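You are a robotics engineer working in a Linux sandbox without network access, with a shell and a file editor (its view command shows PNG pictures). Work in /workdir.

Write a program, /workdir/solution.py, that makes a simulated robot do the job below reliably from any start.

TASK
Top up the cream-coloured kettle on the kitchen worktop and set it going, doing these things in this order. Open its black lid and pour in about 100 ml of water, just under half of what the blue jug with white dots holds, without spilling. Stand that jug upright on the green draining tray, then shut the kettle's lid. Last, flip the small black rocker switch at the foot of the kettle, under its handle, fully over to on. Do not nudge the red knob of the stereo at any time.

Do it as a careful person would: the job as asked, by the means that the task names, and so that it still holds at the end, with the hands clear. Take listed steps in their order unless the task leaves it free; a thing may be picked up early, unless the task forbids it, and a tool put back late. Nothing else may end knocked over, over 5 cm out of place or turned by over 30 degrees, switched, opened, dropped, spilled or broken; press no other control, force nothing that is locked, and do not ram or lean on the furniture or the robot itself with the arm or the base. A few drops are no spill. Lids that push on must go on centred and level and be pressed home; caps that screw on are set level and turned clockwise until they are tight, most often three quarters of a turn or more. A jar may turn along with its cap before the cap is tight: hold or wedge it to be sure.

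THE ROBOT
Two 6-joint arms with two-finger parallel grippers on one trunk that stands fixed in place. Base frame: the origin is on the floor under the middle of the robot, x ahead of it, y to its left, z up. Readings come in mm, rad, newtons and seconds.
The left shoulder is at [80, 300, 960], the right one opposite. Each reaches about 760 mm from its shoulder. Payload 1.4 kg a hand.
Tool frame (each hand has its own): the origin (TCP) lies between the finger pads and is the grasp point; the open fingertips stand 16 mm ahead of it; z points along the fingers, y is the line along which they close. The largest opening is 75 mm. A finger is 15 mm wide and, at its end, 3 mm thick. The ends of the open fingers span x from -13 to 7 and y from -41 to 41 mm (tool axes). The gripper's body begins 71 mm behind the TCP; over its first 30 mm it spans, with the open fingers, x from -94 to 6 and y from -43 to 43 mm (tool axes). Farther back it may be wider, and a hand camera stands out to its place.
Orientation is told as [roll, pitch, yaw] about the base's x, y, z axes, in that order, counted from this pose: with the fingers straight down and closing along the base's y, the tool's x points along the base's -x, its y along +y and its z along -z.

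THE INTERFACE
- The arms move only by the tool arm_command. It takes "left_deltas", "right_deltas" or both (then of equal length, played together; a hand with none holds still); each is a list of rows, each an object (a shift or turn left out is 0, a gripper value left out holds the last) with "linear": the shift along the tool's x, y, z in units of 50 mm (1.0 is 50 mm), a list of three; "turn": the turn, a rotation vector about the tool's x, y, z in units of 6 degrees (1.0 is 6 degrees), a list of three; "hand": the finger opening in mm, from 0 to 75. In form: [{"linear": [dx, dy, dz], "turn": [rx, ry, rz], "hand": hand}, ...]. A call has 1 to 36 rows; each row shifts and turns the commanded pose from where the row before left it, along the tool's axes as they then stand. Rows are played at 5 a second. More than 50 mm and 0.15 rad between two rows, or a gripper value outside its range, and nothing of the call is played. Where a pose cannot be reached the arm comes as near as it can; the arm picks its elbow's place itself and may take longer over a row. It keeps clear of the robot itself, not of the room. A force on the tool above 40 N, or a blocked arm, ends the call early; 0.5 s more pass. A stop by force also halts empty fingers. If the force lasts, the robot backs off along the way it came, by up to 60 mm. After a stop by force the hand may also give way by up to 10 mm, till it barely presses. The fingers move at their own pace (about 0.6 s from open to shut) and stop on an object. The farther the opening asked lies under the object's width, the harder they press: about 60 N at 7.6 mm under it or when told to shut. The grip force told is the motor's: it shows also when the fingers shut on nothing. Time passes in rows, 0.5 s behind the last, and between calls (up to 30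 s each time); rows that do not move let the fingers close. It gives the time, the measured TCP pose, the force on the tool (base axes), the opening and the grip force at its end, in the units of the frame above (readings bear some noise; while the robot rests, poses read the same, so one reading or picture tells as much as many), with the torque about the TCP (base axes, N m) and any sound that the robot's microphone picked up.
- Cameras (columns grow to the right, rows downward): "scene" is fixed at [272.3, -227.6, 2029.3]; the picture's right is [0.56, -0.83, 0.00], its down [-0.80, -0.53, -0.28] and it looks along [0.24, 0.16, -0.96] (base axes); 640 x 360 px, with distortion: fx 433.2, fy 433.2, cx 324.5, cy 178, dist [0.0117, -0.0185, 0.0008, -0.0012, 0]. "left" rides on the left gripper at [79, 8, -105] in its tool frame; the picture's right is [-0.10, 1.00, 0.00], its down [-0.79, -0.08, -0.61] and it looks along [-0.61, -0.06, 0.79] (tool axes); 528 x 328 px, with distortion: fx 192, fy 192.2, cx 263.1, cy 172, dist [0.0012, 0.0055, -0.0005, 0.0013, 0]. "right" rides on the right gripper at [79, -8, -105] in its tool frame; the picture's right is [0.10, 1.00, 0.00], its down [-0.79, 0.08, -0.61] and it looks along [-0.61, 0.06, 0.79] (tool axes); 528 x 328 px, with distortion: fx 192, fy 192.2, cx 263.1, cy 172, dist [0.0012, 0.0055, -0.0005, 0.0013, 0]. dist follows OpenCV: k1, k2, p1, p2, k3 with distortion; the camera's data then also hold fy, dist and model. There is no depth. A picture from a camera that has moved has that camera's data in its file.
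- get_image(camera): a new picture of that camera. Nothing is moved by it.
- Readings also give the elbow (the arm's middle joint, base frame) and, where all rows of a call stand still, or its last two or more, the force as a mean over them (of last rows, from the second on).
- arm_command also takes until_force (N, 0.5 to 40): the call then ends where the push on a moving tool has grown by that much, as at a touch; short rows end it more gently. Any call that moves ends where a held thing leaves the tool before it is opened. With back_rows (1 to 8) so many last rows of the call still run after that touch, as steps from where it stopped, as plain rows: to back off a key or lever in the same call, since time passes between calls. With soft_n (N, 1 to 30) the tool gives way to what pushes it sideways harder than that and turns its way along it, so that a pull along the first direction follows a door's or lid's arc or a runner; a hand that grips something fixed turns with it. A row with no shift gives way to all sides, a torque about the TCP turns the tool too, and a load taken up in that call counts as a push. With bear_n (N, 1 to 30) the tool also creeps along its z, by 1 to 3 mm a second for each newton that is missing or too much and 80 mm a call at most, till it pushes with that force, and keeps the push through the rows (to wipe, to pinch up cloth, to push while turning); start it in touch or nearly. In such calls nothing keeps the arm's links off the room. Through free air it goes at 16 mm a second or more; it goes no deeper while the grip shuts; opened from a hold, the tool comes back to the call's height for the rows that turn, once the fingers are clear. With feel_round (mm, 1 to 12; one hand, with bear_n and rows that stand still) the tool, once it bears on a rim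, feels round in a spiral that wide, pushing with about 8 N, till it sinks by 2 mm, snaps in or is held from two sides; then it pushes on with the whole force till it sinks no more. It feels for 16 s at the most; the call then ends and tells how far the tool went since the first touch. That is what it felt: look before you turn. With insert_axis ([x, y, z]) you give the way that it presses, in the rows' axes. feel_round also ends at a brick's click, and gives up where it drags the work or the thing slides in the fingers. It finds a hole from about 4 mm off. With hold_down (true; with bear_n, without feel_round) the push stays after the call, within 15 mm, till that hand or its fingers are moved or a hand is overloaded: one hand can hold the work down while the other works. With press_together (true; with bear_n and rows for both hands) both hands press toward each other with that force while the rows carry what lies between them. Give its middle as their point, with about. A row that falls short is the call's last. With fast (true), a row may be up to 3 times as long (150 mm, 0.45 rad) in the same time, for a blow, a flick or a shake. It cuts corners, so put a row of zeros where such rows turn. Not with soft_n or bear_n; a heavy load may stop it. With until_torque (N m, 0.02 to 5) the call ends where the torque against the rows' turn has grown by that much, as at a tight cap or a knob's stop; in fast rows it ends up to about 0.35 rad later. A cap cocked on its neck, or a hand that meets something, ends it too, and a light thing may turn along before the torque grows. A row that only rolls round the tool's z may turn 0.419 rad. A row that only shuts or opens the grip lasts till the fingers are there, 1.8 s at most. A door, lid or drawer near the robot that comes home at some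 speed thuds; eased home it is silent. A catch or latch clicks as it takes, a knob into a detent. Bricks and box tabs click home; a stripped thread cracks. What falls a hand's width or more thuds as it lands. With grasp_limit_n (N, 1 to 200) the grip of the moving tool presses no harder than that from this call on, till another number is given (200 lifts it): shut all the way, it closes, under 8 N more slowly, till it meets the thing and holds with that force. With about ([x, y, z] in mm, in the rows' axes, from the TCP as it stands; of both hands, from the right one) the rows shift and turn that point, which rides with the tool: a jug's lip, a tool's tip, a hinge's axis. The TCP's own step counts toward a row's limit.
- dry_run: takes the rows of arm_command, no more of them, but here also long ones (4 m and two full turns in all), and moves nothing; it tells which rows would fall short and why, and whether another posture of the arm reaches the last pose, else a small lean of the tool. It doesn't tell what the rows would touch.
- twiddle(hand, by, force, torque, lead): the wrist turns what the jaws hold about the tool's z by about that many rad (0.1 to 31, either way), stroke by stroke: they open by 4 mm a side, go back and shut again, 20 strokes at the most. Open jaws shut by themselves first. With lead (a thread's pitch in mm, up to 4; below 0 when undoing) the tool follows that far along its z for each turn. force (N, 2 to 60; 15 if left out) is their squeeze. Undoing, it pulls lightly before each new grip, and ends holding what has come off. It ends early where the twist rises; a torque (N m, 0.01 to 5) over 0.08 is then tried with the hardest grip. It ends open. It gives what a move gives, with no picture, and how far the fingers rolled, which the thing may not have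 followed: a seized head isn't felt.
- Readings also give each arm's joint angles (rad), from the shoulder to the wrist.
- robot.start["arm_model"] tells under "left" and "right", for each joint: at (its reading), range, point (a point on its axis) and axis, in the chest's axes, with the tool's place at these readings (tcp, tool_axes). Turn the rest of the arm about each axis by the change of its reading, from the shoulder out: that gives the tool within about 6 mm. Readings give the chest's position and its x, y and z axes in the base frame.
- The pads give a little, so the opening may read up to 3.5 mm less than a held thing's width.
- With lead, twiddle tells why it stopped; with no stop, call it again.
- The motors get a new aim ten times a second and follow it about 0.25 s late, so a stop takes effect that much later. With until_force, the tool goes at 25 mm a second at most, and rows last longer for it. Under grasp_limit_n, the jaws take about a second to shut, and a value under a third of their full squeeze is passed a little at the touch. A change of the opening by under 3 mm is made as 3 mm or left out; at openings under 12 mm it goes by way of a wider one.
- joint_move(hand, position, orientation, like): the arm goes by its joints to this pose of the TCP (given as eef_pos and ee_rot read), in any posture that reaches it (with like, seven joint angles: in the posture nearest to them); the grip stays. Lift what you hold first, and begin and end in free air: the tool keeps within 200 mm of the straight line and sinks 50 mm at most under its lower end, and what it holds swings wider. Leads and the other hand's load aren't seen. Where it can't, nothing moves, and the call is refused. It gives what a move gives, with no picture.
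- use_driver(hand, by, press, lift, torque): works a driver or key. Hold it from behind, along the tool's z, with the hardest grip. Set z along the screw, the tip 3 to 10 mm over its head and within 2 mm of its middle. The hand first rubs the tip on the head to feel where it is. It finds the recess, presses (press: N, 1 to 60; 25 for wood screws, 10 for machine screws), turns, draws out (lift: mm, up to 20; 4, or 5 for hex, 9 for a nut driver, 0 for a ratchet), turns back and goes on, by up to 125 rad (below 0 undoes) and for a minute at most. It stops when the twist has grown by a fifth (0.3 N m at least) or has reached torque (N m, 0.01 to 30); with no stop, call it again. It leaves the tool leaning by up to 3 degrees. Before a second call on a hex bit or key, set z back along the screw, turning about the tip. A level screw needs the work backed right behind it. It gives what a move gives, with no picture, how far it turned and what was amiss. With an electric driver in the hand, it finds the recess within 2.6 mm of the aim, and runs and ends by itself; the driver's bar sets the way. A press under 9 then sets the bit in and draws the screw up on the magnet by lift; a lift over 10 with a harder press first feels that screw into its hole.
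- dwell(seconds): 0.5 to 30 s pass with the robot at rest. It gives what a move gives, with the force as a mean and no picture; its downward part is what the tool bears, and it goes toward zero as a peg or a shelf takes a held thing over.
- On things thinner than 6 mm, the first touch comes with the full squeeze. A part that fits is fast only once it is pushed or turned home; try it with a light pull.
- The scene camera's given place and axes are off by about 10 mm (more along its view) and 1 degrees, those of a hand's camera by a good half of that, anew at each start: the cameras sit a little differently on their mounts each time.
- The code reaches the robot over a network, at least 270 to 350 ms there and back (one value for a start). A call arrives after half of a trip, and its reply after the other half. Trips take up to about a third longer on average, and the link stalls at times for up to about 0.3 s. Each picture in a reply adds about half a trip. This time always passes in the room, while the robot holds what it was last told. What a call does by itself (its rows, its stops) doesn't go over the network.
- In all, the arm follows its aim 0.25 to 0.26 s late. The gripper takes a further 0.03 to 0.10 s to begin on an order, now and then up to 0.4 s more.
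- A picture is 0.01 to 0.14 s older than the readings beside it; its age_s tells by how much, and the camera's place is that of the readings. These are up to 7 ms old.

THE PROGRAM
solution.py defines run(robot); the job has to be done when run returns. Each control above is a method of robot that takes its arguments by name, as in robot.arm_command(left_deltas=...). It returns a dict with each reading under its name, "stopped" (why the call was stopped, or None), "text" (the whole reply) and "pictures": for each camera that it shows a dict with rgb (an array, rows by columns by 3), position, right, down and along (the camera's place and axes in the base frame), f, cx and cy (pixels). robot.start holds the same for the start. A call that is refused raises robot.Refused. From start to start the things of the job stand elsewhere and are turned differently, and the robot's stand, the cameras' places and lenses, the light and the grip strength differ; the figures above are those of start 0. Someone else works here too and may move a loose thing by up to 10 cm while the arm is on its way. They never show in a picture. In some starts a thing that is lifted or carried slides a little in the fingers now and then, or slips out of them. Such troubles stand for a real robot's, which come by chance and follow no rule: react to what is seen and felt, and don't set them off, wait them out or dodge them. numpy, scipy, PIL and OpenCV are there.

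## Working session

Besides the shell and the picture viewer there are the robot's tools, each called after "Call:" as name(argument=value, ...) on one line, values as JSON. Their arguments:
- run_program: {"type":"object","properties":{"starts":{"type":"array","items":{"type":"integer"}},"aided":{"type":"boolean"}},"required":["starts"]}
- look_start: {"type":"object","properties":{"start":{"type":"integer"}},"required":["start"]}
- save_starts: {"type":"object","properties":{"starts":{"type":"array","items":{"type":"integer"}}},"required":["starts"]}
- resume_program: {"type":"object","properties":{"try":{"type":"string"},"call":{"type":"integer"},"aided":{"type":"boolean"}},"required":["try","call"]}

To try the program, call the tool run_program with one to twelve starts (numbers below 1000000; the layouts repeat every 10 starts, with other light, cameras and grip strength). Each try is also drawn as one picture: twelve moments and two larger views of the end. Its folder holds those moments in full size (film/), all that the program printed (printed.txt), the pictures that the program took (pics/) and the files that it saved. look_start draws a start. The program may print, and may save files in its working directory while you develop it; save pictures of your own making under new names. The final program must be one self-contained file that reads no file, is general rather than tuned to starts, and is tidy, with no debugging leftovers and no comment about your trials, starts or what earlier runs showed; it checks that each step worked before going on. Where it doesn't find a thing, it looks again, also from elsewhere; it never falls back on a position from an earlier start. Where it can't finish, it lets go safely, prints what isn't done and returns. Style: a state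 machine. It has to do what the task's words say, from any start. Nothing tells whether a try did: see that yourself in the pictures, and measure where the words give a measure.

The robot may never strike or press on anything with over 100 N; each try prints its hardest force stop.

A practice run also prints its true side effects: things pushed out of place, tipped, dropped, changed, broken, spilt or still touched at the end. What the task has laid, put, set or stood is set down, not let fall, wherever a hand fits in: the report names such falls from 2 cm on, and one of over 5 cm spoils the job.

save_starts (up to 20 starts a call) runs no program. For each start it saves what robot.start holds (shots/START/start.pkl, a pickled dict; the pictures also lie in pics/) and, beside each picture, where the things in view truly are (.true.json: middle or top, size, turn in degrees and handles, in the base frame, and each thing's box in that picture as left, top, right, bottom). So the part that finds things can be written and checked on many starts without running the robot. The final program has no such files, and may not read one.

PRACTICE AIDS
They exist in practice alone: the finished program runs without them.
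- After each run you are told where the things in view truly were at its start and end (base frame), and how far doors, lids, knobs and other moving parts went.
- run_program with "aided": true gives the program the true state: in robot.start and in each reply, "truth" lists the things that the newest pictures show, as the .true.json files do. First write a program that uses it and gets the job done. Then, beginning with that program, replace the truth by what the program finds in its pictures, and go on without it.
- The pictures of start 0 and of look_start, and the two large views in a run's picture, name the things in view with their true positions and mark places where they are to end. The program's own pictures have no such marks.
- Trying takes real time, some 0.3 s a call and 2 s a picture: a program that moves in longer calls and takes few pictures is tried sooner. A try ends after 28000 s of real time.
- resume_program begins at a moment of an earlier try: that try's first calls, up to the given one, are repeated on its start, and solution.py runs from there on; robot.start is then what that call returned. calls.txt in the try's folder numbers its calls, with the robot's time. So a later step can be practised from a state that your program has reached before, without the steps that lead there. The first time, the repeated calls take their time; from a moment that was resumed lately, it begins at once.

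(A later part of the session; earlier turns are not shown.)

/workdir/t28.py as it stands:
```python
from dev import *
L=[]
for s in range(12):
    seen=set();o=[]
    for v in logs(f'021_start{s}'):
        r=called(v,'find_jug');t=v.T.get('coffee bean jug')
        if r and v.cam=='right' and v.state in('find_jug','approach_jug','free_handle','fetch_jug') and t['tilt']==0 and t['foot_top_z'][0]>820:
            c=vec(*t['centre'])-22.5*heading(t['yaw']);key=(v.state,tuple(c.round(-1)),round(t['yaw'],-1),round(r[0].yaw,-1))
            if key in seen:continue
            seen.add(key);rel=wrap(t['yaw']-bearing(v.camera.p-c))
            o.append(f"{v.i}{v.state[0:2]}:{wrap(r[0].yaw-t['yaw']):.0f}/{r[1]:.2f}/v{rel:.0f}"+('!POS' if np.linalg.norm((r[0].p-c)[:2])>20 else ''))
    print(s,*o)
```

```bash
cd /workdir && cat src/e_things.py src/f_room.py
```

```text
# ------------------------------------------------------------------ the things and how they look

WORKTOP = 830.0

# The kettle's frame: origin on the worktop under its axis, x toward its handle.
KETTLE_BODY = [(79.6, 31.3), (70.7, 121), (59.8, 211)]
KETTLE_HANDLE = np.array([(76, 0, 193), (105.5, 0, 194), (121.5, 0, 176), (127, 0, 80), (114, 0, 62), (86, 0, 52.6)])
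KETTLE_RIM, KETTLE_SETBACK = 212.0, 130.0
HINGE, KNOB, LID_OPEN = vec(62, 0, 214), vec(-12.4, 0, 234.5), 82.0
SWITCH, SWITCH_PIVOT, SWITCH_ON = standing(0, 0, 0, -60), vec(72.5, 0, 38), 14.0

# The jug's frame: origin in the middle of its foot, x toward its handle.
JUG_BODY = [(29.5, 0), (34.5, 10), (35, 25), (35, 45), (33.8, 65), (30.8, 90)]
JUG_HANDLE = np.array([(35.5, 0, 78), (49, 0, 77.5), (62.3, 0, 75.8), (72, 0, 68), (75, 0, 57), (75, 0, 45),
                       (71, 0, 35), (61, 0, 28.6), (49, 0, 26), (37, 0, 24)])
JUG_BAR, JUG_LIP, JUG_HEIGHT, JUG_WALL, JUG_FLOOR = 75.0, 30.8, 90.0, 3.0, 4.0


def lid_pose(angle):
    return Pose().turned(about([0, 1, 0], angle), HINGE)


def switch_pose(angle):
    return SWITCH @ Pose().turned(about([0, 1, 0], angle), SWITCH_PIVOT)


def seen_from(view, pose, outline, *details):
    """A thing's outline in the room, as the view's camera sees it."""
    return placed(pose, outline(pose.inv()(view.camera.p), *details))


def kettle_outline(eye, round_parts_only=False):
    def wall(z):
        return np.interp(z, *np.array(KETTLE_BODY).T[::-1])

    near = bearing(eye) + np.linspace(-65, 65, 22)
    foot, top, base = ring(*KETTLE_BODY[0], near), ring(*KETTLE_BODY[-1], near), ring(89.6, 0, near)
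    rows = [flanks([(wall(z), z) for z in (34, 120, 170)], 14, eye, ANY), edge(foot, foot + 5 * UP, BRIGHT),
            edge(top, top - 5 * UP, BRIGHT, np.abs(wrap(near)) < 135), edge(base, base + 5 * UP, DARK)[::2],
            flanks([(89.6, 2), (89, 20)], 3, eye, DARK)]
    if not round_parts_only:
        handle = tube(KETTLE_HANDLE, 10.5, 20, eye, DARK)
        handle[:, 10] *= ~overlaps(handle, eye, KETTLE_BODY, 1)
        gauge = standing(0, 0, 0, -102)([(wall(z) - 0.7, y, z) for y, z in
                                         ((-12, 49), (-12, 159), (12, 159), (12, 49), (-12, 49))])
        rows += [handle] + [edge(polyline(gauge[i:i + 2], count), gauge[:4].mean(0), DARK,
                                 abs(wrap(bearing(eye) + 102)) < 55) for i, count in enumerate((10, 4, 10, 4))]
    return np.vstack(rows)


def lid_outline(eye):
    around = np.arange(0, 360, 15)
    dome = np.vstack([ring(r, z, around) for r, z in ((54, 212), (54, 215), (46, 217.5), (27, 220))]) + [7, 0, 0]
    head = np.vstack([ring(r, z, around) for r, z in ((8, -4.7), (11, -1.4), (11, 1.4), (8, 4.7))]) + KNOB
    rows = np.vstack([silhouette(dome, 40, eye, DARK), silhouette(head, 20, eye, DARK)])
    rows[:, 10] = rows[:, 2] > 214
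    return rows


def switch_outline(eye):
    rows = silhouette(grid((93, 126), (-8.7, 8.7), (36, 40.6)), 36, eye, DARK)
    rows[:, 10] = rows[:, 0] > 97
    return rows


def jug_outline(eye, round_parts_only=False):
    near = bearing(eye) + np.linspace(-68, 68, 12)
    above, steep = eye[2] > JUG_HEIGHT, eye[2] - JUG_HEIGHT > 0.8 * np.hypot(eye[0], eye[1])
    rows = [flanks(JUG_BODY, 15, eye, BRIGHT), edge(ring(*JUG_BODY[0], near), (0, 0, 45), BRIGHT),
            edge(ring(*JUG_BODY[0], near + 180), (0, 0, 45), BRIGHT, eye[2] < -12)[::2],
            edge(ring(*JUG_BODY[-1], near + 180 * above), (0, 0, JUG_HEIGHT if steep else 45), BRIGHT),
            edge(ring(JUG_LIP - JUG_WALL, JUG_HEIGHT, near), (0, 0, JUG_HEIGHT), DARK, steep)]
    if not round_parts_only:
        handle = tube(JUG_HANDLE, 6, 27, eye, BRIGHT)
        handle[:, 10] *= ~(overlaps(handle, eye, JUG_BODY, 1) | overlaps(handle, eye, JUG_BODY, -1))
        rows.append(handle)
    return np.vstack(rows)


def locate(view, image, contrast, outline, around, span, yaw_span):
    """Find an upright thing within span mm and yaw_span degrees of a pose; gives its pose and the fit's share."""
    step = max(2.5, np.linalg.norm(around.p - view.camera.p) / 70)
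    tiles = np.ceil(span / 50)
    steps = np.arange(-span / tiles, span / tiles + step, step)
    centres = (2 * np.arange(tiles) + 1 - tiles) * span / tiles
    shifts = grid(steps, steps, np.arange(-1, 1.01, step / 14) * (18 if span > 40 else 12))
    best = (-np.inf, around)
    for centre in grid(centres, centres, [0]):
        pose = around.shifted(centre)
        score = search_outline(view, image, seen_from(view, pose, outline, span > 40), shifts, 2 * contrast, 2.0)
        score -= 4 * ((shifts + centre) ** 2).sum(1) / span ** 2 * (span <= 40)
        if score.max() > best[0]:
            best = (score.max(), pose.shifted(shifts[score.argmax()]))

    def pose_of(n):
        return Pose().turned(turn(np.radians(n[4:])), view.camera.p) @ standing(*n[:4])

    def fit(numbers, yaw_sigma, round_parts_only):
        return fit_outline(view, image, lambda n: seen_from(view, pose_of(n), outline, round_parts_only),
                           numbers, [8, 8, 8, yaw_sigma, 0.3, 0.3, 0.3], contrast, (6, 4, 3, 2, 2))

    numbers = np.r_[best[1].p, around.yaw, 0, 0, 0]
    if yaw_span > 8:
        numbers = fit(numbers, 0.1, True)[0]
        yaws = np.arange(-yaw_span, yaw_span + 1, 3.0)
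        scores = [search_outline(view, image, seen_from(view, pose_of(numbers) @ standing(0, 0, 0, yaw), outline),
                                 np.zeros((1, 3)), 2 * contrast, 1.5)[0] for yaw in yaws]
        numbers[3] += yaws[np.argmax(scores - 2 * (yaws / yaw_span) ** 2)]
    numbers, share, _ = fit(numbers, 3, False)
    return standing(*pose_of(numbers).p, numbers[3]), share


def find_kettle(view, around, span, yaw_span):
    return locate(view, view.light, 0.08, kettle_outline, around, span, yaw_span)


def find_jug(view, around, span, yaw_span):
    return locate(view, view.blue, 0.12, jug_outline, around, span, yaw_span)


def find_held_jug(view, expected):
    """The pose of the jug in the fingers, where it may have slid or tipped, and the fit's share."""
    def pose_of(n):
        return expected @ Pose(n[:3]) @ Pose().turned(turn(np.radians(n[3:])), vec(JUG_BAR, 0, 58))

    steps = np.arange(-12, 12.1, 2)
    shifts = grid(steps, (-4, -2, 0, 2, 4), steps)
    best = (-np.inf, None)
    for pitch in range(-24, 25, 4):
        rows = seen_from(view, pose_of(vec(0, 0, 0, 0, pitch, 0)), jug_outline)
        score = search_outline(view, view.blue, rows, shifts @ expected.R.T, 0.24, 2.0)
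        score -= 0.02 * (shifts ** 2).sum(1) + 0.3 * abs(pitch)
        if score.max() > best[0]:
            best = (score.max(), np.r_[shifts[score.argmax()], 0, pitch, 0])
    numbers, share, _ = fit_outline(view, view.blue, lambda n: seen_from(view, pose_of(n), jug_outline), best[1],
                                    [3, 1.5, 3, 1, 1.5, 2], 0.12, (4, 3, 2, 2))
    return pose_of(numbers), share


def jug_from_above(view, jug):
    """The jug's pose fitted anew with the camera's lean left free, for measuring inside it."""
    def pose_of(n):
        return Pose().turned(turn(np.radians(n[4:])), view.camera.p) @ standing(*n[:4])

    numbers, share, _ = fit_outline(view, view.blue, lambda n: seen_from(view, pose_of(n), jug_outline),
                                    np.r_[jug.p, jug.yaw, 0, 0, 0], [5, 5, 5, 6, 2, 2, 2], 0.12, (6, 4, 3, 2, 2))
    return pose_of(numbers), share


def find_angle(view, kettle, pose_at, outline, angles):
    """The angle at which a hinged part of the kettle is seen, and the share of its outline that bears it out."""
    scores = []
    for angle in angles:
        rows = seen_from(view, kettle @ pose_at(angle), outline)
        score = search_outline(view, view.light, rows, grid((-1, 0, 1), (-1, 0, 1), [0]), 0.1, 1.0)
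        scores.append(score.max() / max(rows[:, 10].sum(), 1))
    return angles[np.argmax(scores)], max(scores)


def inner_radius(z):
    return np.interp(z, *np.array(JUG_BODY).T[::-1]) - JUG_WALL


def volume_under(point, up):
    """The ml that the jug holds under a level through a point; both in the jug's frame."""
    z = np.arange(JUG_FLOOR + 0.25, JUG_HEIGHT, 0.5)
    radius = inner_radius(z)
    edge_at = np.clip((point @ up - z * up[2]) / max(np.hypot(up[0], up[1]), 1e-6) / radius, -1, 1)
    return np.sum(radius ** 2 * (np.arccos(-edge_at) + edge_at * np.sqrt(1 - edge_at ** 2))) * 0.5 / 1000


def volume_kept(tilt):
    """The ml that stay in the jug at a tilt in degrees."""
    return volume_under(vec(JUG_LIP - JUG_WALL, 0, JUG_HEIGHT), about([0, 1, 0], -tilt) @ UP)


def tilt_keeping(volume):
    tilts = np.arange(90.0, -1, -1)
    return np.interp(volume, [volume_kept(tilt) for tilt in tilts], tilts)


def water_level(view, jug):
    """The height of the waterline on the jug's far wall, where blue turns to grey, and the size of that step."""
    eye = jug.inv()(view.camera.p)
    z = np.arange(10, JUG_HEIGHT - 8, 0.5)
    wall = ring(inner_radius(z)[:, None], z[:, None], bearing(eye) + 180 + np.arange(-60, 61, 4))
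    at_mouth = wall + (eye - wall) * (JUG_HEIGHT - wall[..., 2:]) / (eye[2] - wall[..., 2:])
    pixels = view.project(jug(wall))
    seen = (np.linalg.norm(at_mouth[..., :2], axis=-1) < JUG_LIP - JUG_WALL - 1.5) & view.shows(pixels)
    blueness = view.sample(view.blue / (view.light ** 2 + 0.05), pixels)
    both = seen[8:] & seen[:-8]
    step = ((blueness[8:] - blueness[:-8]) * both).sum(1) / np.maximum(both.sum(1), 10)
    peak = step.argmax()
    weight = np.maximum(step - 0.6 * step[peak], 0) * (np.abs(np.arange(len(step)) - peak) <= 6)
    return np.sum(weight * z[4:-4]) / max(weight.sum(), 1e-9), step[peak]


def tray_lies_round(view, place):
    """Whether the tray's green is seen on both sides of a place and before it."""
    near = place.p + ring(vec(42, 48, 54)[:, None], 0, bearing(view.camera.p - place.p) + np.arange(-100, 101, 5))
    pixels = view.project(near)
    seen = view.shows(pixels) & (view.sample(view.blue, pixels) < 0.1)
    return seen.sum() > 20 and np.mean(view.sample(view.green, pixels)[seen] > 0.1) > 0.75


class TrayMap:
    """Where the green tray lies, as cells of the worktop."""

    CELL = 5.0
    XS, YS = np.arange(350, 950, CELL), np.arange(-750, 450, CELL)

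    def __init__(self, view):
        cells = grid(self.XS, self.YS, [WORKTOP + 15]).reshape(len(self.XS), len(self.YS), 3)
        pixels = view.project(cells)
        green = (view.sample(view.green, pixels) > 0.12) & view.shows(pixels)
        green = cv2.morphologyEx(green.astype(np.uint8), cv2.MORPH_OPEN, np.ones((5, 5)))
        count, labels, stats, _ = cv2.connectedComponentsWithStats(green)
        self.mask = np.zeros_like(green)
        if count > 1:
            patch = np.argwhere(labels == 1 + stats[1:, cv2.CC_STAT_AREA].argmax())
            cv2.fillConvexPoly(self.mask, cv2.convexHull(patch[:, ::-1].astype(np.int32)), 1)
        self.area = self.mask.sum() * self.CELL ** 2
        self.distances = self.CELL * (cv2.distanceTransform(1 - self.mask, cv2.DIST_L2, 5)
                                      - cv2.distanceTransform(self.mask, cv2.DIST_L2, 5))

    def distance(self, points):
        """How far points lie outside the tray's edge, seen from above; below zero inside."""
        i, j = (np.clip(np.round((points[..., k] - axis[0]) / self.CELL).astype(int), 0, len(axis) - 1)
                for k, axis in enumerate((self.XS, self.YS)))
        return self.distances[i, j]
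# ------------------------------------------------------------------ keeping clear

def hand_points(opening):
    """Points on the outside of a hand and its camera, in tool axes."""
    half = opening / 2
    lines = [((6, half + 3, 15), (6, half + 27, -65)), ((-8, half + 3, 15), (-94, half + 27, -55)),
             ((-8, half, 15), (-94, half, -55)), ((-94, 43, -60), (-94, 43, -101)), ((-94, 0, -65), (-94, 43, -65)),
             ((-94, 43, -71), (6, 43, -71)), ((-94, 43, -101), (6, 43, -101))]
    return np.vstack([np.linspace(*line, 6) * [1, side, 1] for line in lines for side in (-1, 1)]
                     + [ring(34, z, np.arange(0, 360, 45)) + ROLL_AXIS for z in range(-130, -251, -30)]
                     + [grid((70, 96), (-22, 22), (-125, -98)), np.linspace((0, 0, -125), (83, 0, -125), 5)])


JUG_POINTS = np.vstack([ring(r, z, np.arange(0, 360, 30)) for r, z in JUG_BODY])


def off_box(points, low, high):
    beyond = np.maximum(low - points, points - high)
    return np.linalg.norm(np.maximum(beyond, 0), axis=-1) + np.minimum(beyond.max(-1), 0)


def off_drum(points, radius, bottom, top):
    flat = np.c_[np.hypot(points[:, 0], points[:, 1]) - radius, points[:, 2]]
    return off_box(flat, vec(-999, bottom), vec(0, top))


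def off_line(points, a, b):
    along = np.clip((points - a) @ (b - a) / np.sum((b - a) ** 2), 0, 1)
    return np.linalg.norm(points - a - along[:, None] * (b - a), axis=1)


def clearance(points, kettle, tray=None):
    """The least gap between points and the kettle with its lid open, the stereo behind it, and the tray."""
    own = kettle.inv()(points)
    lid = lid_pose(LID_OPEN).inv()(own)
    gaps = [off_drum(own, np.interp(own[:, 2], (31, 211), (80, 61)), 0, KETTLE_RIM), off_drum(own, 90, 0, 24),
            off_line(own, vec(-50, 0, 200), vec(-75, 0, 208)) - 10,
            off_box(SWITCH.inv()(own), vec(70, -9, 33), vec(127, 9, 43)),
            off_drum(lid - [7, 0, 0], 55, 204, 221), off_drum(lid - KNOB, 12, -20, 6),
            off_box(points - kettle.p, vec(108, -80, 0), vec(400, 160, 210)),
            off_box(points - kettle.p, vec(128, -95, 0), vec(400, 165, 400))]
    gaps += [off_line(own, a, b) - 10.5 for a, b in zip(KETTLE_HANDLE, KETTLE_HANDLE[1:])]
    if tray is not None:
        gaps.append(off_box(np.c_[tray.distance(points), own[:, 2]], vec(-999, -99), vec(0, 25)))
    return min(gap.min() for gap in gaps)
```

```bash
cd /workdir && cat src/g_job.py
```

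```text
# ------------------------------------------------------------------ a hand at work

PARKED = {"left": Pose((320, 340, 1050), aim(0, 60)), "right": Pose((330, -370, 1050), aim(0, 60))}
LOOKOUTS = {"left": [Pose((370, 170, 1070), aim(0, 52)), Pose((370, 60, 1080), aim(5, 55)),
                     Pose((360, 280, 1090), aim(-20, 55))],
            "right": [Pose((380, -220, 1060), aim(12, 54)), Pose((390, -100, 1080), aim(0, 56)),
                      Pose((400, -340, 1060), aim(0, 52))]}


def backed(pose, distance):
    return pose @ Pose((0, 0, -distance))


def handle_hold(dip, depth=13, height=57, slant=0):
    """The tool on the jug's handle, in the jug's frame, with the TCP depth mm past the bar."""
    return Pose(vec(JUG_BAR, 0, height) + depth * heading(180 + slant), aim(180 + slant, dip))


def jug_weight(ml):
    return 1.6 + 0.0098 * ml


class Hand(Arm):
    """An arm with the things' poses as it has seen them: each arm has small errors of its own."""

    def __init__(self, robot, name):
        super().__init__(robot, name)
        self.kettle = self.jug = None
        self.held = None        # the jug in the tool's frame while it is carried
        self.trail = []         # the poses that the jug has been carried through

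    def withdraw(self):
        """Let go of whatever stands between the fingers, back out and park."""
        if 4 < self.opening < 30:
            self.fingers(self.opening + 26)
        way = []
        if self.pose.p[0] > 420 or self.pose.p[2] < 1000:
            out = backed(self.pose, 70)
            way = [out, Pose((min(out.p[0], 420), out.p[1], max(out.p[2], 1020)), out.R)]
        self.move(*way, PARKED[self.name])

    def see_kettle(self, view, span=20, yaw_span=8):
        kettle, share = find_kettle(view, self.kettle, span, yaw_span)
        if share > 0.55:
            self.kettle = kettle
        return share > 0.55

    def see_jug(self, view, span=20, yaw_span=8):
        front_edge = self.kettle.p - [KETTLE_SETBACK, 0, 0]
        if view.camera.p[2] < front_edge[2] + 10:
            view.cover(grid([front_edge[0]], view.camera.p[1] + vec(-150, 150), front_edge[2] - vec(0, 80)))
        jug, share = find_jug(view, self.jug, span, yaw_span)
        if share > 0.42:
            self.jug = jug
        return share > 0.42

    def face_jug(self, hold, opening):
        """Bring the open fingers round the jug's handle, having seen from close by that it is still there."""
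        self.fingers(opening)
        before = self.jug
        self.reach(backed(self.jug @ hold, 52), within=4)
        view = self.look()
        self.see_kettle(view, 10)
        if not self.see_jug(view) or self.jug.gap(before)[0] > 20:
            raise Trouble("the jug is not where it was")
        self.reach(backed(self.jug @ hold, 28), within=3, speed=60)
        self.reach(self.jug @ hold, within=3, speed=35)

    def see_held_jug(self):
        """See how the jug sits in the fingers by now; gives the view."""
        if self.opening < 5:
            self.held, self.load = None, 0.0
            raise Trouble("the jug has left the fingers")
        view = self.look()
        jug, share = find_held_jug(view, self.pose @ self.held)
        if share > 0.3:
            self.held = self.pose.inv() @ jug
        return view

    def tool_for(self, jug):
        return jug @ self.held.inv()

    def pick_up(self, hold, height, ml):
        self.face_jug(hold, 40)
        if not 6 < self.fingers(0) < 18:
            raise Trouble("the jug's handle is not between the fingers")
        self.held, self.trail = hold.inv(), [self.jug.shifted(height * UP)]
        self.load, self.load_centre = jug_weight(ml), self.held(vec(8, 0, 35))
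        self.move(self.tool_for(self.trail[0].shifted(16 * UP)), self.tool_for(self.trail[0]), speed=40, rate=10)
        self.see_held_jug()

    def carry(self, *poses, speed=70, rate=15):
        for pose in poses:
            self.trail += [self.trail[-1].toward(pose, part) for part in (0.25, 0.5, 0.75, 1)]
        self.move(*map(self.tool_for, poses), speed=speed, rate=rate)

    def put_down(self, place):
        self.move(self.tool_for(place.shifted(28 * UP)), speed=50, rate=15)
        self.see_held_jug()
        self.reach(self.tool_for(place.shifted(14 * UP)), within=4, speed=25, rate=10)
        self.move(self.tool_for(place), speed=15)
        self.load, self.trim = 0.0, np.zeros(6)
        self.move(self.tool_for(place.shifted(-2 * UP)), speed=20, rate=5)
        self.jug, self.held = place, None
        self.fingers(40)
        self.move(backed(self.pose, 55), speed=50)

    def take_back(self):
        """Carry the jug back the way it came and stand it where it was."""
        nearest = np.argmin([np.dot((self.pose @ self.held).gap(pose), (1, 2)) for pose in self.trail])
        self.trail = self.trail[:max(nearest, 1)]
        self.move(*map(self.tool_for, self.trail[::-1]), speed=80, rate=18)
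        self.put_down(self.jug)

    def clear_out(self):
        """After a step that has failed: stand the jug down, if it is held, and get the hand out of the way."""
        self.start_afresh()
        if self.held is not None:
            self.see_held_jug()
            self.take_back()
        self.withdraw()


# ------------------------------------------------------------------ the job

STEPS = ["open the kettle's lid", "pour in the water", "stand the jug on the tray", "shut the lid",
         "switch the kettle on"]
MOST_TROUBLES = 8
WANTED_ML, SHORT_ML = 100.0, 12.0
CLINGING_ML = 14.0      # what surface tension holds back above the lip
TRAY_FLOOR = 7.0
POUR_AZIMUTH = 4.0
GAUGE_VIEWS = [Pose((54, -24, 149), aim(0, 40, 75)), Pose((25, -42, 150), aim(15, 40, 90)),
               Pose((42, -34, 156), aim(8, 42, 82))]


class Job:
    """A state machine: each state is a method that does one step, checks it and names the next state."""

    def __init__(self, robot):
        self.robot = robot
        self.left, self.right = Hand(robot, "left"), Hand(robot, "right")
        self.tray = None                # as the right hand sees it
        self.steps_done = 0
        self.first_ml = self.now_ml = None
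        self.pours, self.tilt_reached = 0, None

    # ---- the kettle, its lid and its switch

    def front_view(self, side):
        """The left hand stands before the kettle and sees all of it, the lid between the open fingers."""
        left = self.left
        left.move(Pose(left.kettle.p + [-185, side, 235], aim(-(side + 20) / 3.3, 46)))
        if left.opening < 70:
            left.fingers(75)
        view = left.look()
        if not left.see_kettle(view):
            raise Trouble("the kettle is not where it was")
        return view

    def angle_seen(self, pose_at, outline, angles):
        """The angle of the lid or the switch, from the first of some places that shows it clearly."""
        for side in (15, -45, 65):
            angle, share = find_angle(self.front_view(side), self.left.kettle, pose_at, outline, angles)
            if share > 0.45:
                return angle
        raise Trouble("a part of the kettle is not seen")

    def lid_angle(self):
        return self.angle_seen(lid_pose, lid_outline, np.arange(-3, 88.0))

    def switch_angle(self):
        return self.angle_seen(switch_pose, switch_outline, np.arange(-4, 20.0))

    def knob_hold(self, angle):
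        return self.left.kettle @ lid_pose(angle) @ Pose(KNOB + [0, -2, 1.5], aim(80, 18))

    def swing_lid(self, start, end):
        left, start = self.left, np.clip(start, 0, LID_OPEN)
        left.fingers(55)
        left.reach(backed(self.knob_hold(start), 130), backed(self.knob_hold(start), 65), within=4)
        if not left.see_kettle(left.look(), 12):
            raise Trouble("the kettle is not seen before its lid")
        left.reach(backed(self.knob_hold(start), 30), speed=60)
        left.reach(self.knob_hold(start), speed=40, within=2.5)
        if not 17 < left.fingers(0, 25) < 28:
            raise Trouble("the lid's knob is not between the fingers")
        left.move(*(self.knob_hold(angle) for angle in np.linspace(start, end, 12)[1:]), speed=40, rate=22)
        left.fingers(50)
        left.move(backed(self.knob_hold(end), 40), backed(self.knob_hold(end), 135), speed=80)

    def over_switch(self, height):
        """The tool with its shut fingertips some mm above the switch's outer end."""
        tip = (self.left.kettle @ SWITCH)(vec(116, 0, 41 + height))
        return Pose(tip - aim(15, 45) @ vec(6, 0, 15), aim(15, 45))

    # ---- the jug

    def gap(self, tool, opening, back=70):
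        """The right hand's clearance at a pose and on its way in."""
        points = np.vstack([backed(tool, b)(hand_points(opening)) for b in range(0, back + 1, 10)])
        kettle = self.right.kettle
        return min(clearance(points, kettle, self.tray), points[:, 2].min() - kettle.p[2])

    def station(self):
        """A free place at the front of the worktop, where a hand's camera can hang before the edge."""
        kettle = self.right.kettle
        places = [standing(*kettle.p + [-68, y, 0], 184) for y in range(-200, -139, 10)]
        return max(places, key=lambda place: clearance(
            np.vstack([place(JUG_POINTS), (place @ handle_hold(3))(hand_points(40))]), kettle, self.tray))

    def pouring_pose(self, tilt):
        """The jug tipped toward the lid, low over the kettle. Water that creeps back along its wall falls in too."""
        way = heading(POUR_AZIMUTH - 90)
        lip = self.left.kettle(vec(11, 3, KETTLE_RIM))
        jug = standing(*lip - JUG_LIP * way - JUG_HEIGHT * UP, POUR_AZIMUTH + 180)
        jug = jug.turned(about(np.cross(UP, way), tilt), lip)
        return jug.shifted((lip[2] + np.interp(tilt, (0, 35), (30, 18)) - jug(JUG_POINTS)[:, 2].min()) * UP)

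    def tip(self, start, end, rate):
        left = self.left
        left.load = min(left.load, jug_weight(volume_kept(end)))
        left.carry(*map(self.pouring_pose, np.linspace(start, end, 7)[1:]), speed=50, rate=rate)

    def last_tilt(self):
        """The tilt that leaves the right amount in the jug; a top-up goes on from the tilt reached before."""
        missing = WANTED_ML - (self.first_ml - self.now_ml)
        if self.tilt_reached is None:
            return tilt_keeping(self.now_ml - missing - CLINGING_ML)
        return tilt_keeping(volume_kept(self.tilt_reached) - missing)

    # ---- the states

    def find_kettle(self):
        left = self.left
        for lookout in LOOKOUTS["left"]:
            left.move(lookout)
            left.kettle = standing(650, 130, WORKTOP + 5, -90)
            if left.see_kettle(left.look(), 200, 60):
                return "open_lid" if self.steps_done < 3 else "shut_lid"
        raise Trouble("the kettle is not seen")

    def open_lid(self):
        angle = self.lid_angle()
        if angle < 72:
            self.swing_lid(angle, LID_OPEN - 1)
            if self.lid_angle() < 72:
                raise Trouble("the lid is not open")
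        self.steps_done = max(self.steps_done, 1)
        self.left.move(PARKED["left"])
        return "find_jug"

    def find_jug(self):
        right = self.right
        for lookout in LOOKOUTS["right"]:
            right.move(lookout)
            view = right.look()
            right.kettle, self.tray = self.left.kettle, TrayMap(view)
            if right.see_kettle(view, 50) and self.tray.area > 40000:
                right.jug = standing(650, lookout.p[1] + 100, right.kettle.p[2], 180)
                if right.see_jug(view, 250, 90):
                    return "approach_jug"
        raise Trouble("the jug or the tray is not seen")

    def approach_jug(self):
        """Look from nearer by, and choose what the jug needs next."""
        right = self.right
        before = right.jug
        right.move(Pose(right.jug.p + [-200, -50, 165], aim(14, 42)))
        if not right.see_jug(right.look(), 30, 20) or right.jug.gap(before)[0] > 30:
            raise Trouble("the jug is not where it was")
        if self.gap(right.jug @ handle_hold(35), 40) < 14:
            return "free_handle"
        return "fetch_jug" if self.steps_done < 2 else "stand_jug"

    def free_handle(self):
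        """Where the hand has no room to grip the handle squarely, take it from the side and swing it out."""
        right = self.right
        holds = [handle_hold(dip, -3, height, slant) for dip in (28, 32, 36) for height in (58, 64)
                 for slant in (-45, -35, 25, 35, 45)]
        hold = max(holds, key=lambda h: self.gap(right.jug @ h, 32))
        right.face_jug(hold, 32)
        if not 6 < right.fingers(0, 6) < 26:
            raise Trouble("the jug's handle is not between the fingers")
        swung = right.jug @ standing(0, 0, 0, 28 * np.sign(-hold.R[1, 2]))
        goal = (right.jug @ hold).shifted(swung(vec(JUG_BAR, 0, 0)) - right.jug(vec(JUG_BAR, 0, 0)))
        right.trim = np.zeros(6)
        right.move(goal, speed=20)
        right.settle(goal, 4, 1)
        right.fingers(36)
        right.move(backed(right.pose, 55), speed=50)
        right.jug = swung
        if not right.see_jug(right.look(), 30, 30) or self.gap(right.jug @ handle_hold(35), 40) < 5:
            raise Trouble("the jug's handle is not free")
        return "fetch_jug" if self.steps_done < 2 else "stand_jug"

    def fetch_jug(self):
        right, station = self.right, self.station()
        distance, angle = right.jug.gap(station)
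        if distance > 12 or angle > 8:
            right.pick_up(handle_hold(35), 42, self.now_ml or 170)
            lifted = right.trail[0]
            lane = min(right.kettle.p[1] - 208, lifted.p[1])
            right.carry(standing(lifted.p[0] - 15, lane, lifted.p[2], lifted.yaw),
                        standing(station.p[0] + 20, lane, lifted.p[2], station.yaw), speed=60)
            right.put_down(station)
        return "gauge"

    def gauge(self):
        """Read the water's level in the jug, till two views agree."""
        right, levels, agreed = self.right, [], []
        before = Pose(right.jug.p + [-130, -10, 175], aim(10, 38))
        right.move(before)
        right.fingers(20)
        for stand in GAUGE_VIEWS:
            stand = stand.shifted(right.jug.p)
            right.reach(backed(stand, 70), stand, within=6)
            view = right.look()
            jug, share = jug_from_above(view, find_jug(view, right.jug, 30, 8)[0])
            level, step = water_level(view, jug)
            right.move(backed(stand, 70))
            if share > 0.42 and step > 0.1:
                agreed = [(level + other) / 2 for other in levels if abs(level - other) < 2.5]
                levels.append(level)
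            if agreed:
                break
        right.move(before)
        if not agreed:
            raise Trouble("the water's level in the jug is not seen")
        self.now_ml = volume_under(agreed[0] * UP, UP)
        self.first_ml = self.first_ml if self.pours else self.now_ml
        if self.first_ml - self.now_ml > WANTED_ML - SHORT_ML:
            self.steps_done = 2
            return "stand_jug"
        right.move(PARKED["right"])
        return "pour" if self.pours < 3 else "give_up"

    def pour(self):
        left = self.left
        left.jug = self.right.jug.shifted(left.kettle.p - self.right.kettle.p)
        before = Pose(left.jug.p + [-150, 0, 190], aim(0, 30))
        left.move(before)
        if not left.see_jug(left.look(), 30):
            raise Trouble("the jug is not where it was")
        left.pick_up(handle_hold(3), 30, self.now_ml)
        left.carry(standing(*left.kettle.p + [-95, -170, 100], left.jug.yaw),
                   standing(*left.kettle.p + [-125, -90, 235], 186), standing(*left.kettle.p + [-115, 0, 250], 184),
                   self.pouring_pose(0), speed=80)
        left.see_held_jug()
        left.settle(left.tool_for(self.pouring_pose(0)), 5)
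        brim, last, way_here = tilt_keeping(self.now_ml) - 10, self.last_tilt(), list(left.trail)
        self.tip(0, brim, 12)
        left.see_kettle(left.see_held_jug(), 12)
        left.reach(left.tool_for(self.pouring_pose(brim)), within=4, speed=30, rate=8)
        self.pours, self.tilt_reached = self.pours + 1, None
        self.tip(brim, last, 6)
        left.see_held_jug()
        left.settle(left.tool_for(self.pouring_pose(last)), 3, 2)
        self.robot.dwell(seconds=2)
        left.see_held_jug()
        self.tilt_reached = (left.pose @ left.held).tilt
        self.tip(last, 0, 20)
        self.robot.dwell(seconds=1)
        left.trail = way_here
        left.take_back()
        left.move(before, PARKED["left"])
        return "gauge"

    def stand_jug(self):
        right = self.right
        right.pick_up(handle_hold(36), 52, self.now_ml)
        spots = grid(np.arange(540, 681, 10), np.arange(-560, 200, 10), [right.kettle.p[2] + TRAY_FLOOR])
        merit = np.minimum(-self.tray.distance(spots), 95) - 0.05 * np.linalg.norm(spots - right.jug.p, axis=1)
        place = standing(*spots[merit.argmax()], 180)
        right.carry(place.shifted(45 * UP))
        if not tray_lies_round(right.see_held_jug(), place):
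            raise Trouble("the tray is not where it was")
        right.put_down(place)
        right.move(backed(right.pose, 60))
        view = right.look()
        if not (right.see_jug(view) and tray_lies_round(view, right.jug)):
            raise Trouble("the jug does not stand on the tray")
        self.steps_done = 3
        right.move(PARKED["right"])
        return "shut_lid"

    def shut_lid(self):
        angle = self.lid_angle()
        if angle > 3:
            self.swing_lid(angle, -1)
            if self.lid_angle() > 3:
                raise Trouble("the lid is not shut")
        self.steps_done = 4
        return "switch_on"

    def switch_on(self):
        left = self.left
        if self.switch_angle() < SWITCH_ON - 4:
            left.fingers(0, 10)
            left.reach(backed(self.over_switch(25), 60), self.over_switch(25), within=3, speed=100)
            left.see_kettle(left.look(), 12)
            left.reach(self.over_switch(8), speed=30)
            for depth in range(10, 41, 6):
                clicked = "click" in left.heard
                left.move(self.over_switch(-depth), speed=15)
                if clicked:
                    break
            left.move(self.over_switch(25), backed(self.over_switch(25), 60), speed=50)
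            if self.switch_angle() < SWITCH_ON - 4:
                raise Trouble("the switch is not on")
        self.steps_done = 5
        left.move(PARKED["left"])
        return "done"

    # ---- the machine

    def make_safe(self):
        for hand in (self.left, self.right):
            for _ in range(3):
                try:
                    hand.clear_out()
                    break
                except Trouble as trouble:
                    print(f"While clearing out: {trouble}.")

    def run(self):
        """After a trouble the hands clear out and all is looked for anew; what is done already is passed over."""
        state, troubles = "find_kettle", 0
        self.make_safe()
        while state not in ("done", "give_up"):
            try:
                state = getattr(self, state)()
            except Trouble as trouble:
                print(f"In {state}: {trouble}.")
                self.make_safe()
                troubles += 1
                state = "find_kettle" if troubles < MOST_TROUBLES else "give_up"
        print("Done." if state == "done" else f"Not done: {'; '.join(STEPS[self.steps_done:])}.")


def run(robot):
    Job(robot).run()
```

```bash
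cd /workdir && cat dev.py zz.py t20.py; ls runs; nproc; free -g
```

```text
import glob,pickle,json
for f in sorted(glob.glob('/workdir/src/[a-f]_*.py')): exec(compile(open(f).read(),f,'exec'))
np.set_printoptions(precision=2,suppress=True,linewidth=200)
def start_of(s):
    d=pickle.load(open(f'shots/{s}/start.pkl','rb'));T={}
    for c in ('scene','left','right'):
        for t in json.load(open(f'shots/{s}/pics/000_{c}.true.json'))['things']: T[t['name']]=t
    return d,T
def read_pose(r,h): return Pose(r[h+'_eef_pos'],Rotation.from_euler('xyz',r[h+'_ee_rot']).as_matrix()@TOOL_DOWN)
def draw(view,rows,z=3,size=None,gamma=.65,centre=None,flip=True,col=(0,255,255),extra=None):
    px=view.project(rows[:,:3]);ok=(rows[:,10]>0);sh=view.shows(px)
    inb=ok&(px[:,0]>0)&(px[:,0]<view.width)&(px[:,1]>0)&(px[:,1]<view.height)
    w,h=size or (210,160)
    c=np.array(centre) if centre is not None else ((px[inb].min(0)+px[inb].max(0))/2 if inb.any() else np.array([264,164]))
    x0,y0=(c-[w/2,h/2]).round().astype(int)
    im=cv2.copyMakeBorder(view.rgb[...,::-1],400,400,400,400,0)[y0+400:y0+400+h,x0+400:x0+400+w]
    im=cv2.resize((255*(im/255.)**gamma).astype(np.uint8),(int(w*z),int(h*z)),interpolation=cv2.INTER_CUBIC)
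    for u,s in zip(px[ok],sh[ok]):
        cv2.circle(im,tuple((((u-[x0,y0]+.5)*z-.5)*8).round().astype(int)),10,col if s else (0,0,255),-1,cv2.LINE_AA,3)
    if extra is not None:
        for u in extra: cv2.circle(im,tuple((((u-[x0,y0]+.5)*z-.5)*8).round().astype(int)),10,(255,0,255),-1,cv2.LINE_AA,3)
    return np.ascontiguousarray(im[::-1,::-1]) if flip else im
def tile(ims,cols=3,out='pics/z.png'):
    ims=list(ims)
    while len(ims)%cols: ims.append(ims[0]*0)
    cv2.imwrite(out,np.vstack([np.hstack(ims[i:i+cols]) for i in range(0,len(ims),cols)]))
def label(im,t): cv2.putText(im,str(t),(4,14),0,.45,(0,0,0),3);cv2.putText(im,str(t),(4,14),0,.45,(255,255,255),1);return im
_M={}
def mounts(s):
    if s not in _M:
        d,T=start_of(s);_M[s]={}
        for h in('left','right'):
            v=View(d['pictures'][h]);v.camera=nom=read_pose(d,h).inv()@v.camera
            _M[s][h]=(nom,calibrate_mount(v,d[h+'_opening'])[0])
    return _M[s]
def views(run,cams=('left','right')):
    out=[]
    for f in sorted(glob.glob(f'runs/{run:03d}_*/log.pkl')):
      s=int(f.split('start')[1].split('/')[0]);run_flex={}
      for rec in pickle.load(open(f,'rb')):
        n,c,r=rec[:3];st=rec[3] if len(rec)>3 else {}
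        if c not in cams:continue
        v=View(r['pictures'][c]);v.cam=c;v.T={t['name']:t for t in r.get('truth',[])};v.state=st;v.s=s;v.run=run;v.name=n
        if c!='scene':
            nom,true=mounts(s)[c];tool=v.camera@nom.inv();v.read=tool;v.camera=tool@true
            for P in hand_hulls(st.get(c+'_opening',75)):v.cover(tool(P))
            f0=run_flex.get(c);g=tool@flex_pose(np.zeros(3) if f0 is None else f0);v.camera=g@true
            Q,sd=room_tilt(v,g.R,vec(2,2,4) if f0 is None else vec(1.5,1.5,1.5));v.sd=sd;v.flex=rotvec_of(tool.R.T@Q@g.R)
            run_flex[c]=v.flex if f0 is None else .7*f0+.3*v.flex
            v.tool=tool@flex_pose(v.flex);v.camera=v.tool@true
        out.append(v)
    return out
def unplain(x):
    if isinstance(x,tuple) and len(x)==3 and isinstance(x[0],str) and x[0]=='P': return Pose(x[1],x[2])
    if isinstance(x,(tuple,list)): return type(x)(map(unplain,x))
    return x
def logs(pat):
    out=[]
    for f in sorted(glob.glob(f'runs/{pat}/log.pkl')):
        for i,e in enumerate(pickle.load(open(f,'rb'))):
            v=View(e['pic']);v.camera=Pose(*e['camera']);v.tool=Pose(*e['tool']);v.opening=e['opening'];v.T=e['T'];v.state=e['state'];v.cam=e['cam']
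            for h in hand_hulls(v.opening): v.cover(v.tool(h))
            v.calls=unplain(e['calls']);v.name=f.split('/')[1]+f':{i}';v.i=i;v.e=e;out.append(v)
    return out
def called(v,n):
    r=[c[1] for c in v.calls if c[0]==n];return r[-1] if r else None
from dev import *
import sys
ims=[]
for a in sys.argv[1:]:
    s,i=a.split(':');v=logs(s if '*' in s else f'021_start{s}')[int(i)]
    r=called(v,'find_jug') or called(v,'find_held_jug');t=v.T['coffee bean jug']
    ims.append(label(draw(v,seen_from(v,r[0],jug_outline),z=2.6,size=(130,120)),f"{a} {v.state} fit {r[0].yaw:.0f} true {t['yaw']:.0f}"))
tile(ims,4)
from dev import *
import sys
V=logs(sys.argv[1]);ims=[]
for i in map(int,sys.argv[2:]):
    v=V[i]
    im=cv2.resize((255*(v.rgb[...,::-1]/255.)**.75).astype(np.uint8),None,fx=1.3,fy=1.3,interpolation=cv2.INTER_CUBIC)
    for n,r,a in v.calls:
        o={'find_kettle':kettle_outline,'find_jug':jug_outline,'find_held_jug':jug_outline}.get(n)
        if o:
            rows=seen_from(v,r[0],o);px=v.project(rows[:,:3])[rows[:,10]>0]
            for u in px: cv2.circle(im,tuple((((u+.5)*1.3-.5)*8).round().astype(int)),8,(0,255,255),-1,cv2.LINE_AA,3)
    ims.append(label(im,f'{v.name} {v.state}'))
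tile(ims,min(2,len(ims)))
002_start1
003_start0
004_start0
005_start0
006_start0
007_start5
008_start3
008_start9
009_start0
010_start0
011_start0
012_start0
013_start0
014_start0
015_start0
016_start0
017_start0
018_start0
019_start0
020_start0
021_start0
021_start1
021_start10
021_start11
021_start2
021_start3
021_start4
021_start5
021_start6
021_start7
021_start8
021_start9
2
               total        used        free      shared  buff/cache   available
Mem:               3           0           3           0           0           3
Swap:              0           0           0
```

```bash
cd /workdir && python3 zz.py 4:5 5:6 6:9 1:9 1:13 7:20 9:6 8:5 && python3 t28.py 2>&1 | head -90
```

```text
0 4fi:-1/0.68/v-24 5ap:0/0.76/v-16 6fr:-0/0.69/v-33 7fr:-5/0.69/v-9 8fe:-5/0.65/v2
1 4fi:15/0.36/v-33!POS 5fi:-0/0.80/v-18 6ap:-5/0.63/v-14 7fr:-1/0.62/v-26 8fr:-17/0.64/v0 9fe:-17/0.67/v16 12fi:-38/0.89/v18 13ap:-56/0.60/v39 14fr:-58/0.28/v25!POS 17fi:-40/0.74/v18 29fr:-53/0.26/v24!POS
2 4fi:-11/0.50/v-33!POS 5ap:-0/0.80/v-14 8fi:-5/0.58/v-34 10fr:-0/0.72/v-33 11fr:-11/0.61/v-5 12fe:-11/0.69/v9
3 21fi:-1/0.72/v-19 22ap:1/0.79/v-16 23fr:-1/0.56/v-27 24fr:-11/0.69/v-4 25fe:-11/0.68/v8
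4 4fi:59/0.45/v-29 5ap:37/0.62/v-15 6fe:37/0.64/v-40 9fi:0/0.56/v-28 10ap:-1/0.69/v-15 11fr:-0/0.65/v-33 12fr:-5/0.59/v-12 13fe:-5/0.67/v3
5 4fi:61/0.39/v-29 5fi:31/0.79/v-13 6ap:33/0.70/v-16 7fr:35/0.46/v-5 22fi:-2/0.49/v-29 23ap:-1/0.74/v-16 24fr:-0/0.62/v-33 25fr:-9/0.63/v-7 26fe:-9/0.69/v6
6 8fi:-32/0.85/v11 9ap:-31/0.68/v14 10fe:-31/0.74/v30
7 11fi:0/0.65/v-22 12ap:1/0.75/v-15 13fe:1/0.67/v-2 20fi:42/0.49/v-19!POS 21ap:34/0.29/v-12!POS 24fi:41/0.62/v-19 25ap:31/0.63/v-12 26fe:31/0.46/v-31 29fi:-1/0.61/v-19!POS 30ap:-3/0.64/v-11
8 4fi:16/0.53/v-33!POS 5ap:27/0.69/v-9 8fi:57/0.28/v-33!POS 9fi:-1/0.76/v-18 10ap:-1/0.81/v-14 11fr:-0/0.60/v-31 12fr:-14/0.62/v-3 13fe:-14/0.70/v12
9 4fi:58/0.39/v-28 5fi:31/0.82/v-12 6ap:32/0.72/v-15 7fe:32/0.51/v-32 10fi:9/0.54/v-28 11ap:-5/0.75/v-14 12fr:-1/0.51/v-26 13fr:-12/0.64/v-3 14fe:-12/0.65/v13
10 4fi:-1/0.67/v-24 5ap:0/0.78/v-15 6fr:-0/0.64/v-32 7fr:-7/0.56/v-7 8fe:-7/0.70/v6
11 4fi:16/0.34/v-33!POS 5fi:-0/0.66/v-19 6ap:-0/0.73/v-14 7fr:0/0.57/v-31 8fr:-8/0.50/v-7 9fe:-8/0.66/v7
```

View /workdir/pics/z.png

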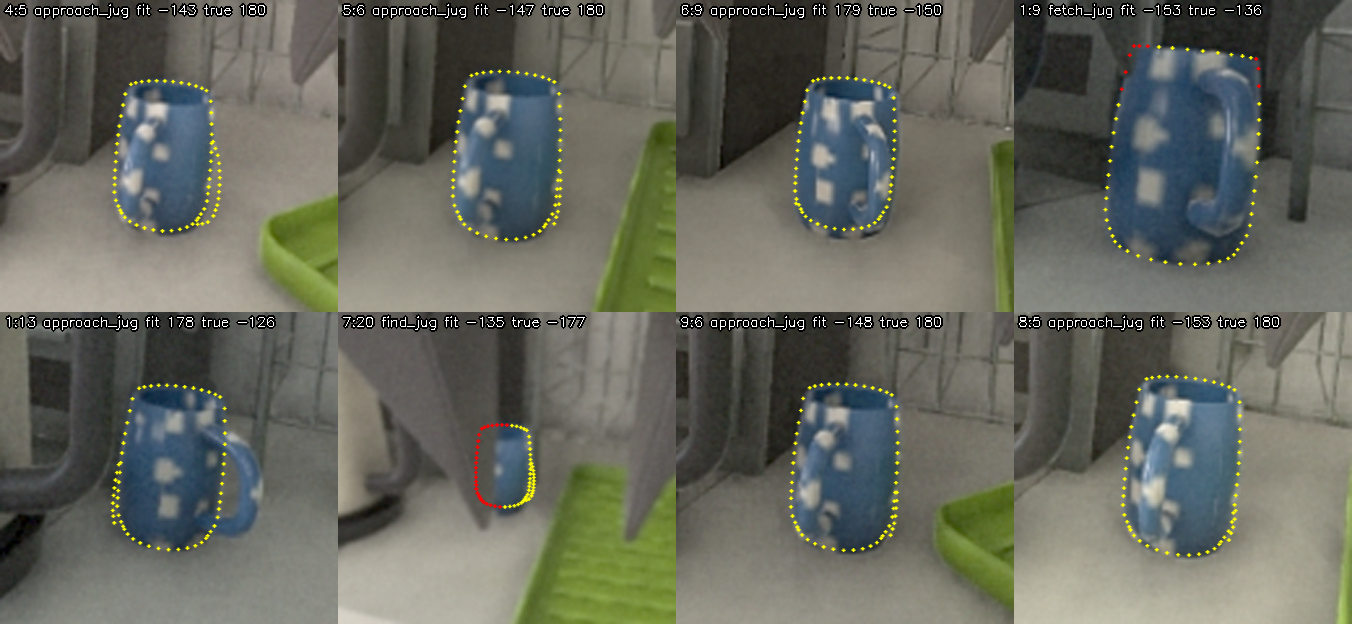

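```bash
cd /workdir && for s in 0 2 3 4 5 8 9 10 11; do echo "-- $s"; awk '/^== pour/{c++} c==1' runs/021_start$s/log.txt | grep -E "== pour|shut|find_held_jug|look" | head -6 | cut -c1-190; done; grep -h "shut" runs/021_start0/log.txt | head -8
```

```text
-- 0
== pour #68 t=136.7
  look13 left #70 t=140.9 at [ 397.6  -82.6 1025.9] flex [ 0.9  1.  -5.2] open 74.9
  look14 left #74 t=146.7 at [429.9 -94.6 899. ] flex [ 0.9 -0.1 -5.4] open 39.9
   shut 11.2 60.1
  look15 left #83 t=161.8 at [477.7 -89.  925.8] flex [ 1.4  0.1 -5.2] open 10.8
   find_held_jug (P([499.5 -86.8 847.4] yaw -175.9 tilt 24.6), 0.52)  TRUE [526.4 -82.4] z 828.0 yaw -176.0 tilt 26
-- 2
== pour #78 t=156.5
  look17 left #80 t=160.1 at [ 392.1   14.1 1024.8] flex [-0.5  1.6 -1.5] open 75.0
  look18 left #84 t=165.7 at [427.1  11.7 898.7] flex [ 0.6  0.8 -0.9] open 40.0
   shut 11.2 59.4
  look19 left #90 t=177.1 at [482.1  15.7 930.5] flex [ 0.3  0.9 -0.9] open 11.2
   find_held_jug (P([507.9  18.3 856.1] yaw -177.2 tilt 23.3), 0.58)  TRUE [532.5  19.2] z 832.0 yaw -177.0 tilt 23
-- 3
== pour #162 t=336.6
  look30 left #164 t=341.1 at [ 391.4 -126.9 1033.5] flex [-2.1 -1.6  2.6] open 74.9
  look31 left #168 t=347.3 at [ 431.6 -139.1  898. ] flex [-2.3 -0.6  2.5] open 39.6
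   shut 10.8 60.0
  look32 left #174 t=358.9 at [ 482.1 -137.8  926.2] flex [-2.1 -0.4  2.6] open 11.5
   find_held_jug (P([ 530.  -132.2  848.2] yaw -177.1 tilt 11.9), 0.40)  TRUE [ 535.4 -134.4] z 830.0 yaw -176.0 tilt 4
-- 4
== pour #88 t=170.0
  look18 left #90 t=173.8 at [ 397.   -35.6 1021.3] flex [ 0.4  0.4 -0.7] open 75.1
  look19 left #94 t=179.4 at [432.4 -31.6 893.3] flex [ 1.1 -0.3 -0.3] open 40.0
   shut 11.1 50.1
  look20 left #100 t=190.3 at [488.8 -26.8 925.1] flex [ 1.  -0.2  0. ] open 11.5
   find_held_jug (P([519.3 -25.6 850.5] yaw -179.2 tilt 20.3), 0.60)  TRUE [536.5 -27.2] z 835.0 yaw -178.0 tilt 19
-- 5
== pour #124 t=248.5
  look31 left #126 t=252.2 at [ 391.7   -0.8 1029.3] flex [-1.7 -0.   2.8] open 74.9
  look32 left #130 t=258.0 at [432.8  -7.3 898.6] flex [-1.4  0.1  3.1] open 39.9
   shut 11.0 55.5
  look33 left #136 t=269.2 at [479.7  -1.8 932.1] flex [-1.3  0.6  3. ] open 11.4
   find_held_jug (P([503.2  -0.6 855.1] yaw -177.7 tilt 25.6), 0.60)  TRUE [527.5  -0.8] z 828.0 yaw -177.0 tilt 24
-- 8
== pour #81 t=165.8
  look19 left #83 t=169.3 at [ 393.2   52.2 1014.2] flex [ 3.1 -0.9 -0.4] open 74.9
  look20 left #87 t=175.1 at [442.   36.2 887. ] flex [ 1.3 -1.8 -1.4] open 39.9
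   shut 11.0 51.0
  look21 left #93 t=186.7 at [494.5  37.6 913.4] flex [ 1.5 -2.1 -1.1] open 10.6
   find_held_jug (P([542.4  41.6 846.3] yaw -177.0 tilt 9.7), 0.49)  TRUE [541.4  39.6] z 842.0 yaw -176.0 tilt 12
-- 9
== pour #88 t=174.4
  look19 left #90 t=178.2 at [ 389.4  -26.7 1016.1] flex [ 1.  -1.3 -0.1] open 75.0
  look20 left #94 t=183.9 at [432.5 -37.3 890.4] flex [-1.2 -0.3 -0.5] open 40.0
   shut 11.0 57.2
  look21 left #101 t=196.8 at [497.2 -30.  926.2] flex [-0.6 -0.5 -0.1] open 11.0
   find_held_jug (P([550.8 -25.2 858.3] yaw -175.6 tilt 4.1), 0.58)  TRUE [545.4 -28.4] z 858.0 yaw -176.0 tilt 4
-- 10
== pour #70 t=136.7
  look13 left #72 t=141.0 at [ 397.2  -83.6 1026.5] flex [ 0.1  0.7 -6.8] open 75.0
  look14 left #76 t=146.7 at [431.5 -92.5 901. ] flex [ 1.1 -0.3 -5.6] open 40.0
   shut 10.8 60.1
  look15 left #82 t=157.7 at [480.1 -87.3 924.2] flex [ 0.7 -0.  -5.6] open 10.6
   find_held_jug (P([506.2 -84.5 851. ] yaw -176.6 tilt 25.6), 0.62)  TRUE [530.4 -80.4] z 828.0 yaw -176.0 tilt 24
-- 11
== pour #70 t=142.8
  look14 left #72 t=146.5 at [ 397.4   16.2 1023.2] flex [-1.8 -1.1 -1.4] open 75.0
  look15 left #76 t=152.6 at [434.4  13.5 891.7] flex [-1.5 -0.6 -0.9] open 40.0
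   shut 11.4 59.9
  look16 left #84 t=166.7 at [484.6  13.7 931.1] flex [-1.  -0.4 -0.5] open 11.2
   find_held_jug (P([526.2  16.2 857.1] yaw -179.6 tilt 14.9), 0.65)  TRUE [535.5  17.8] z 845.0 yaw -178.0 tilt 14
   shut 22.8 21.3
   shut 13.3 7.2
   shut 10.8 59.9
   shut 11.2 60.1
```

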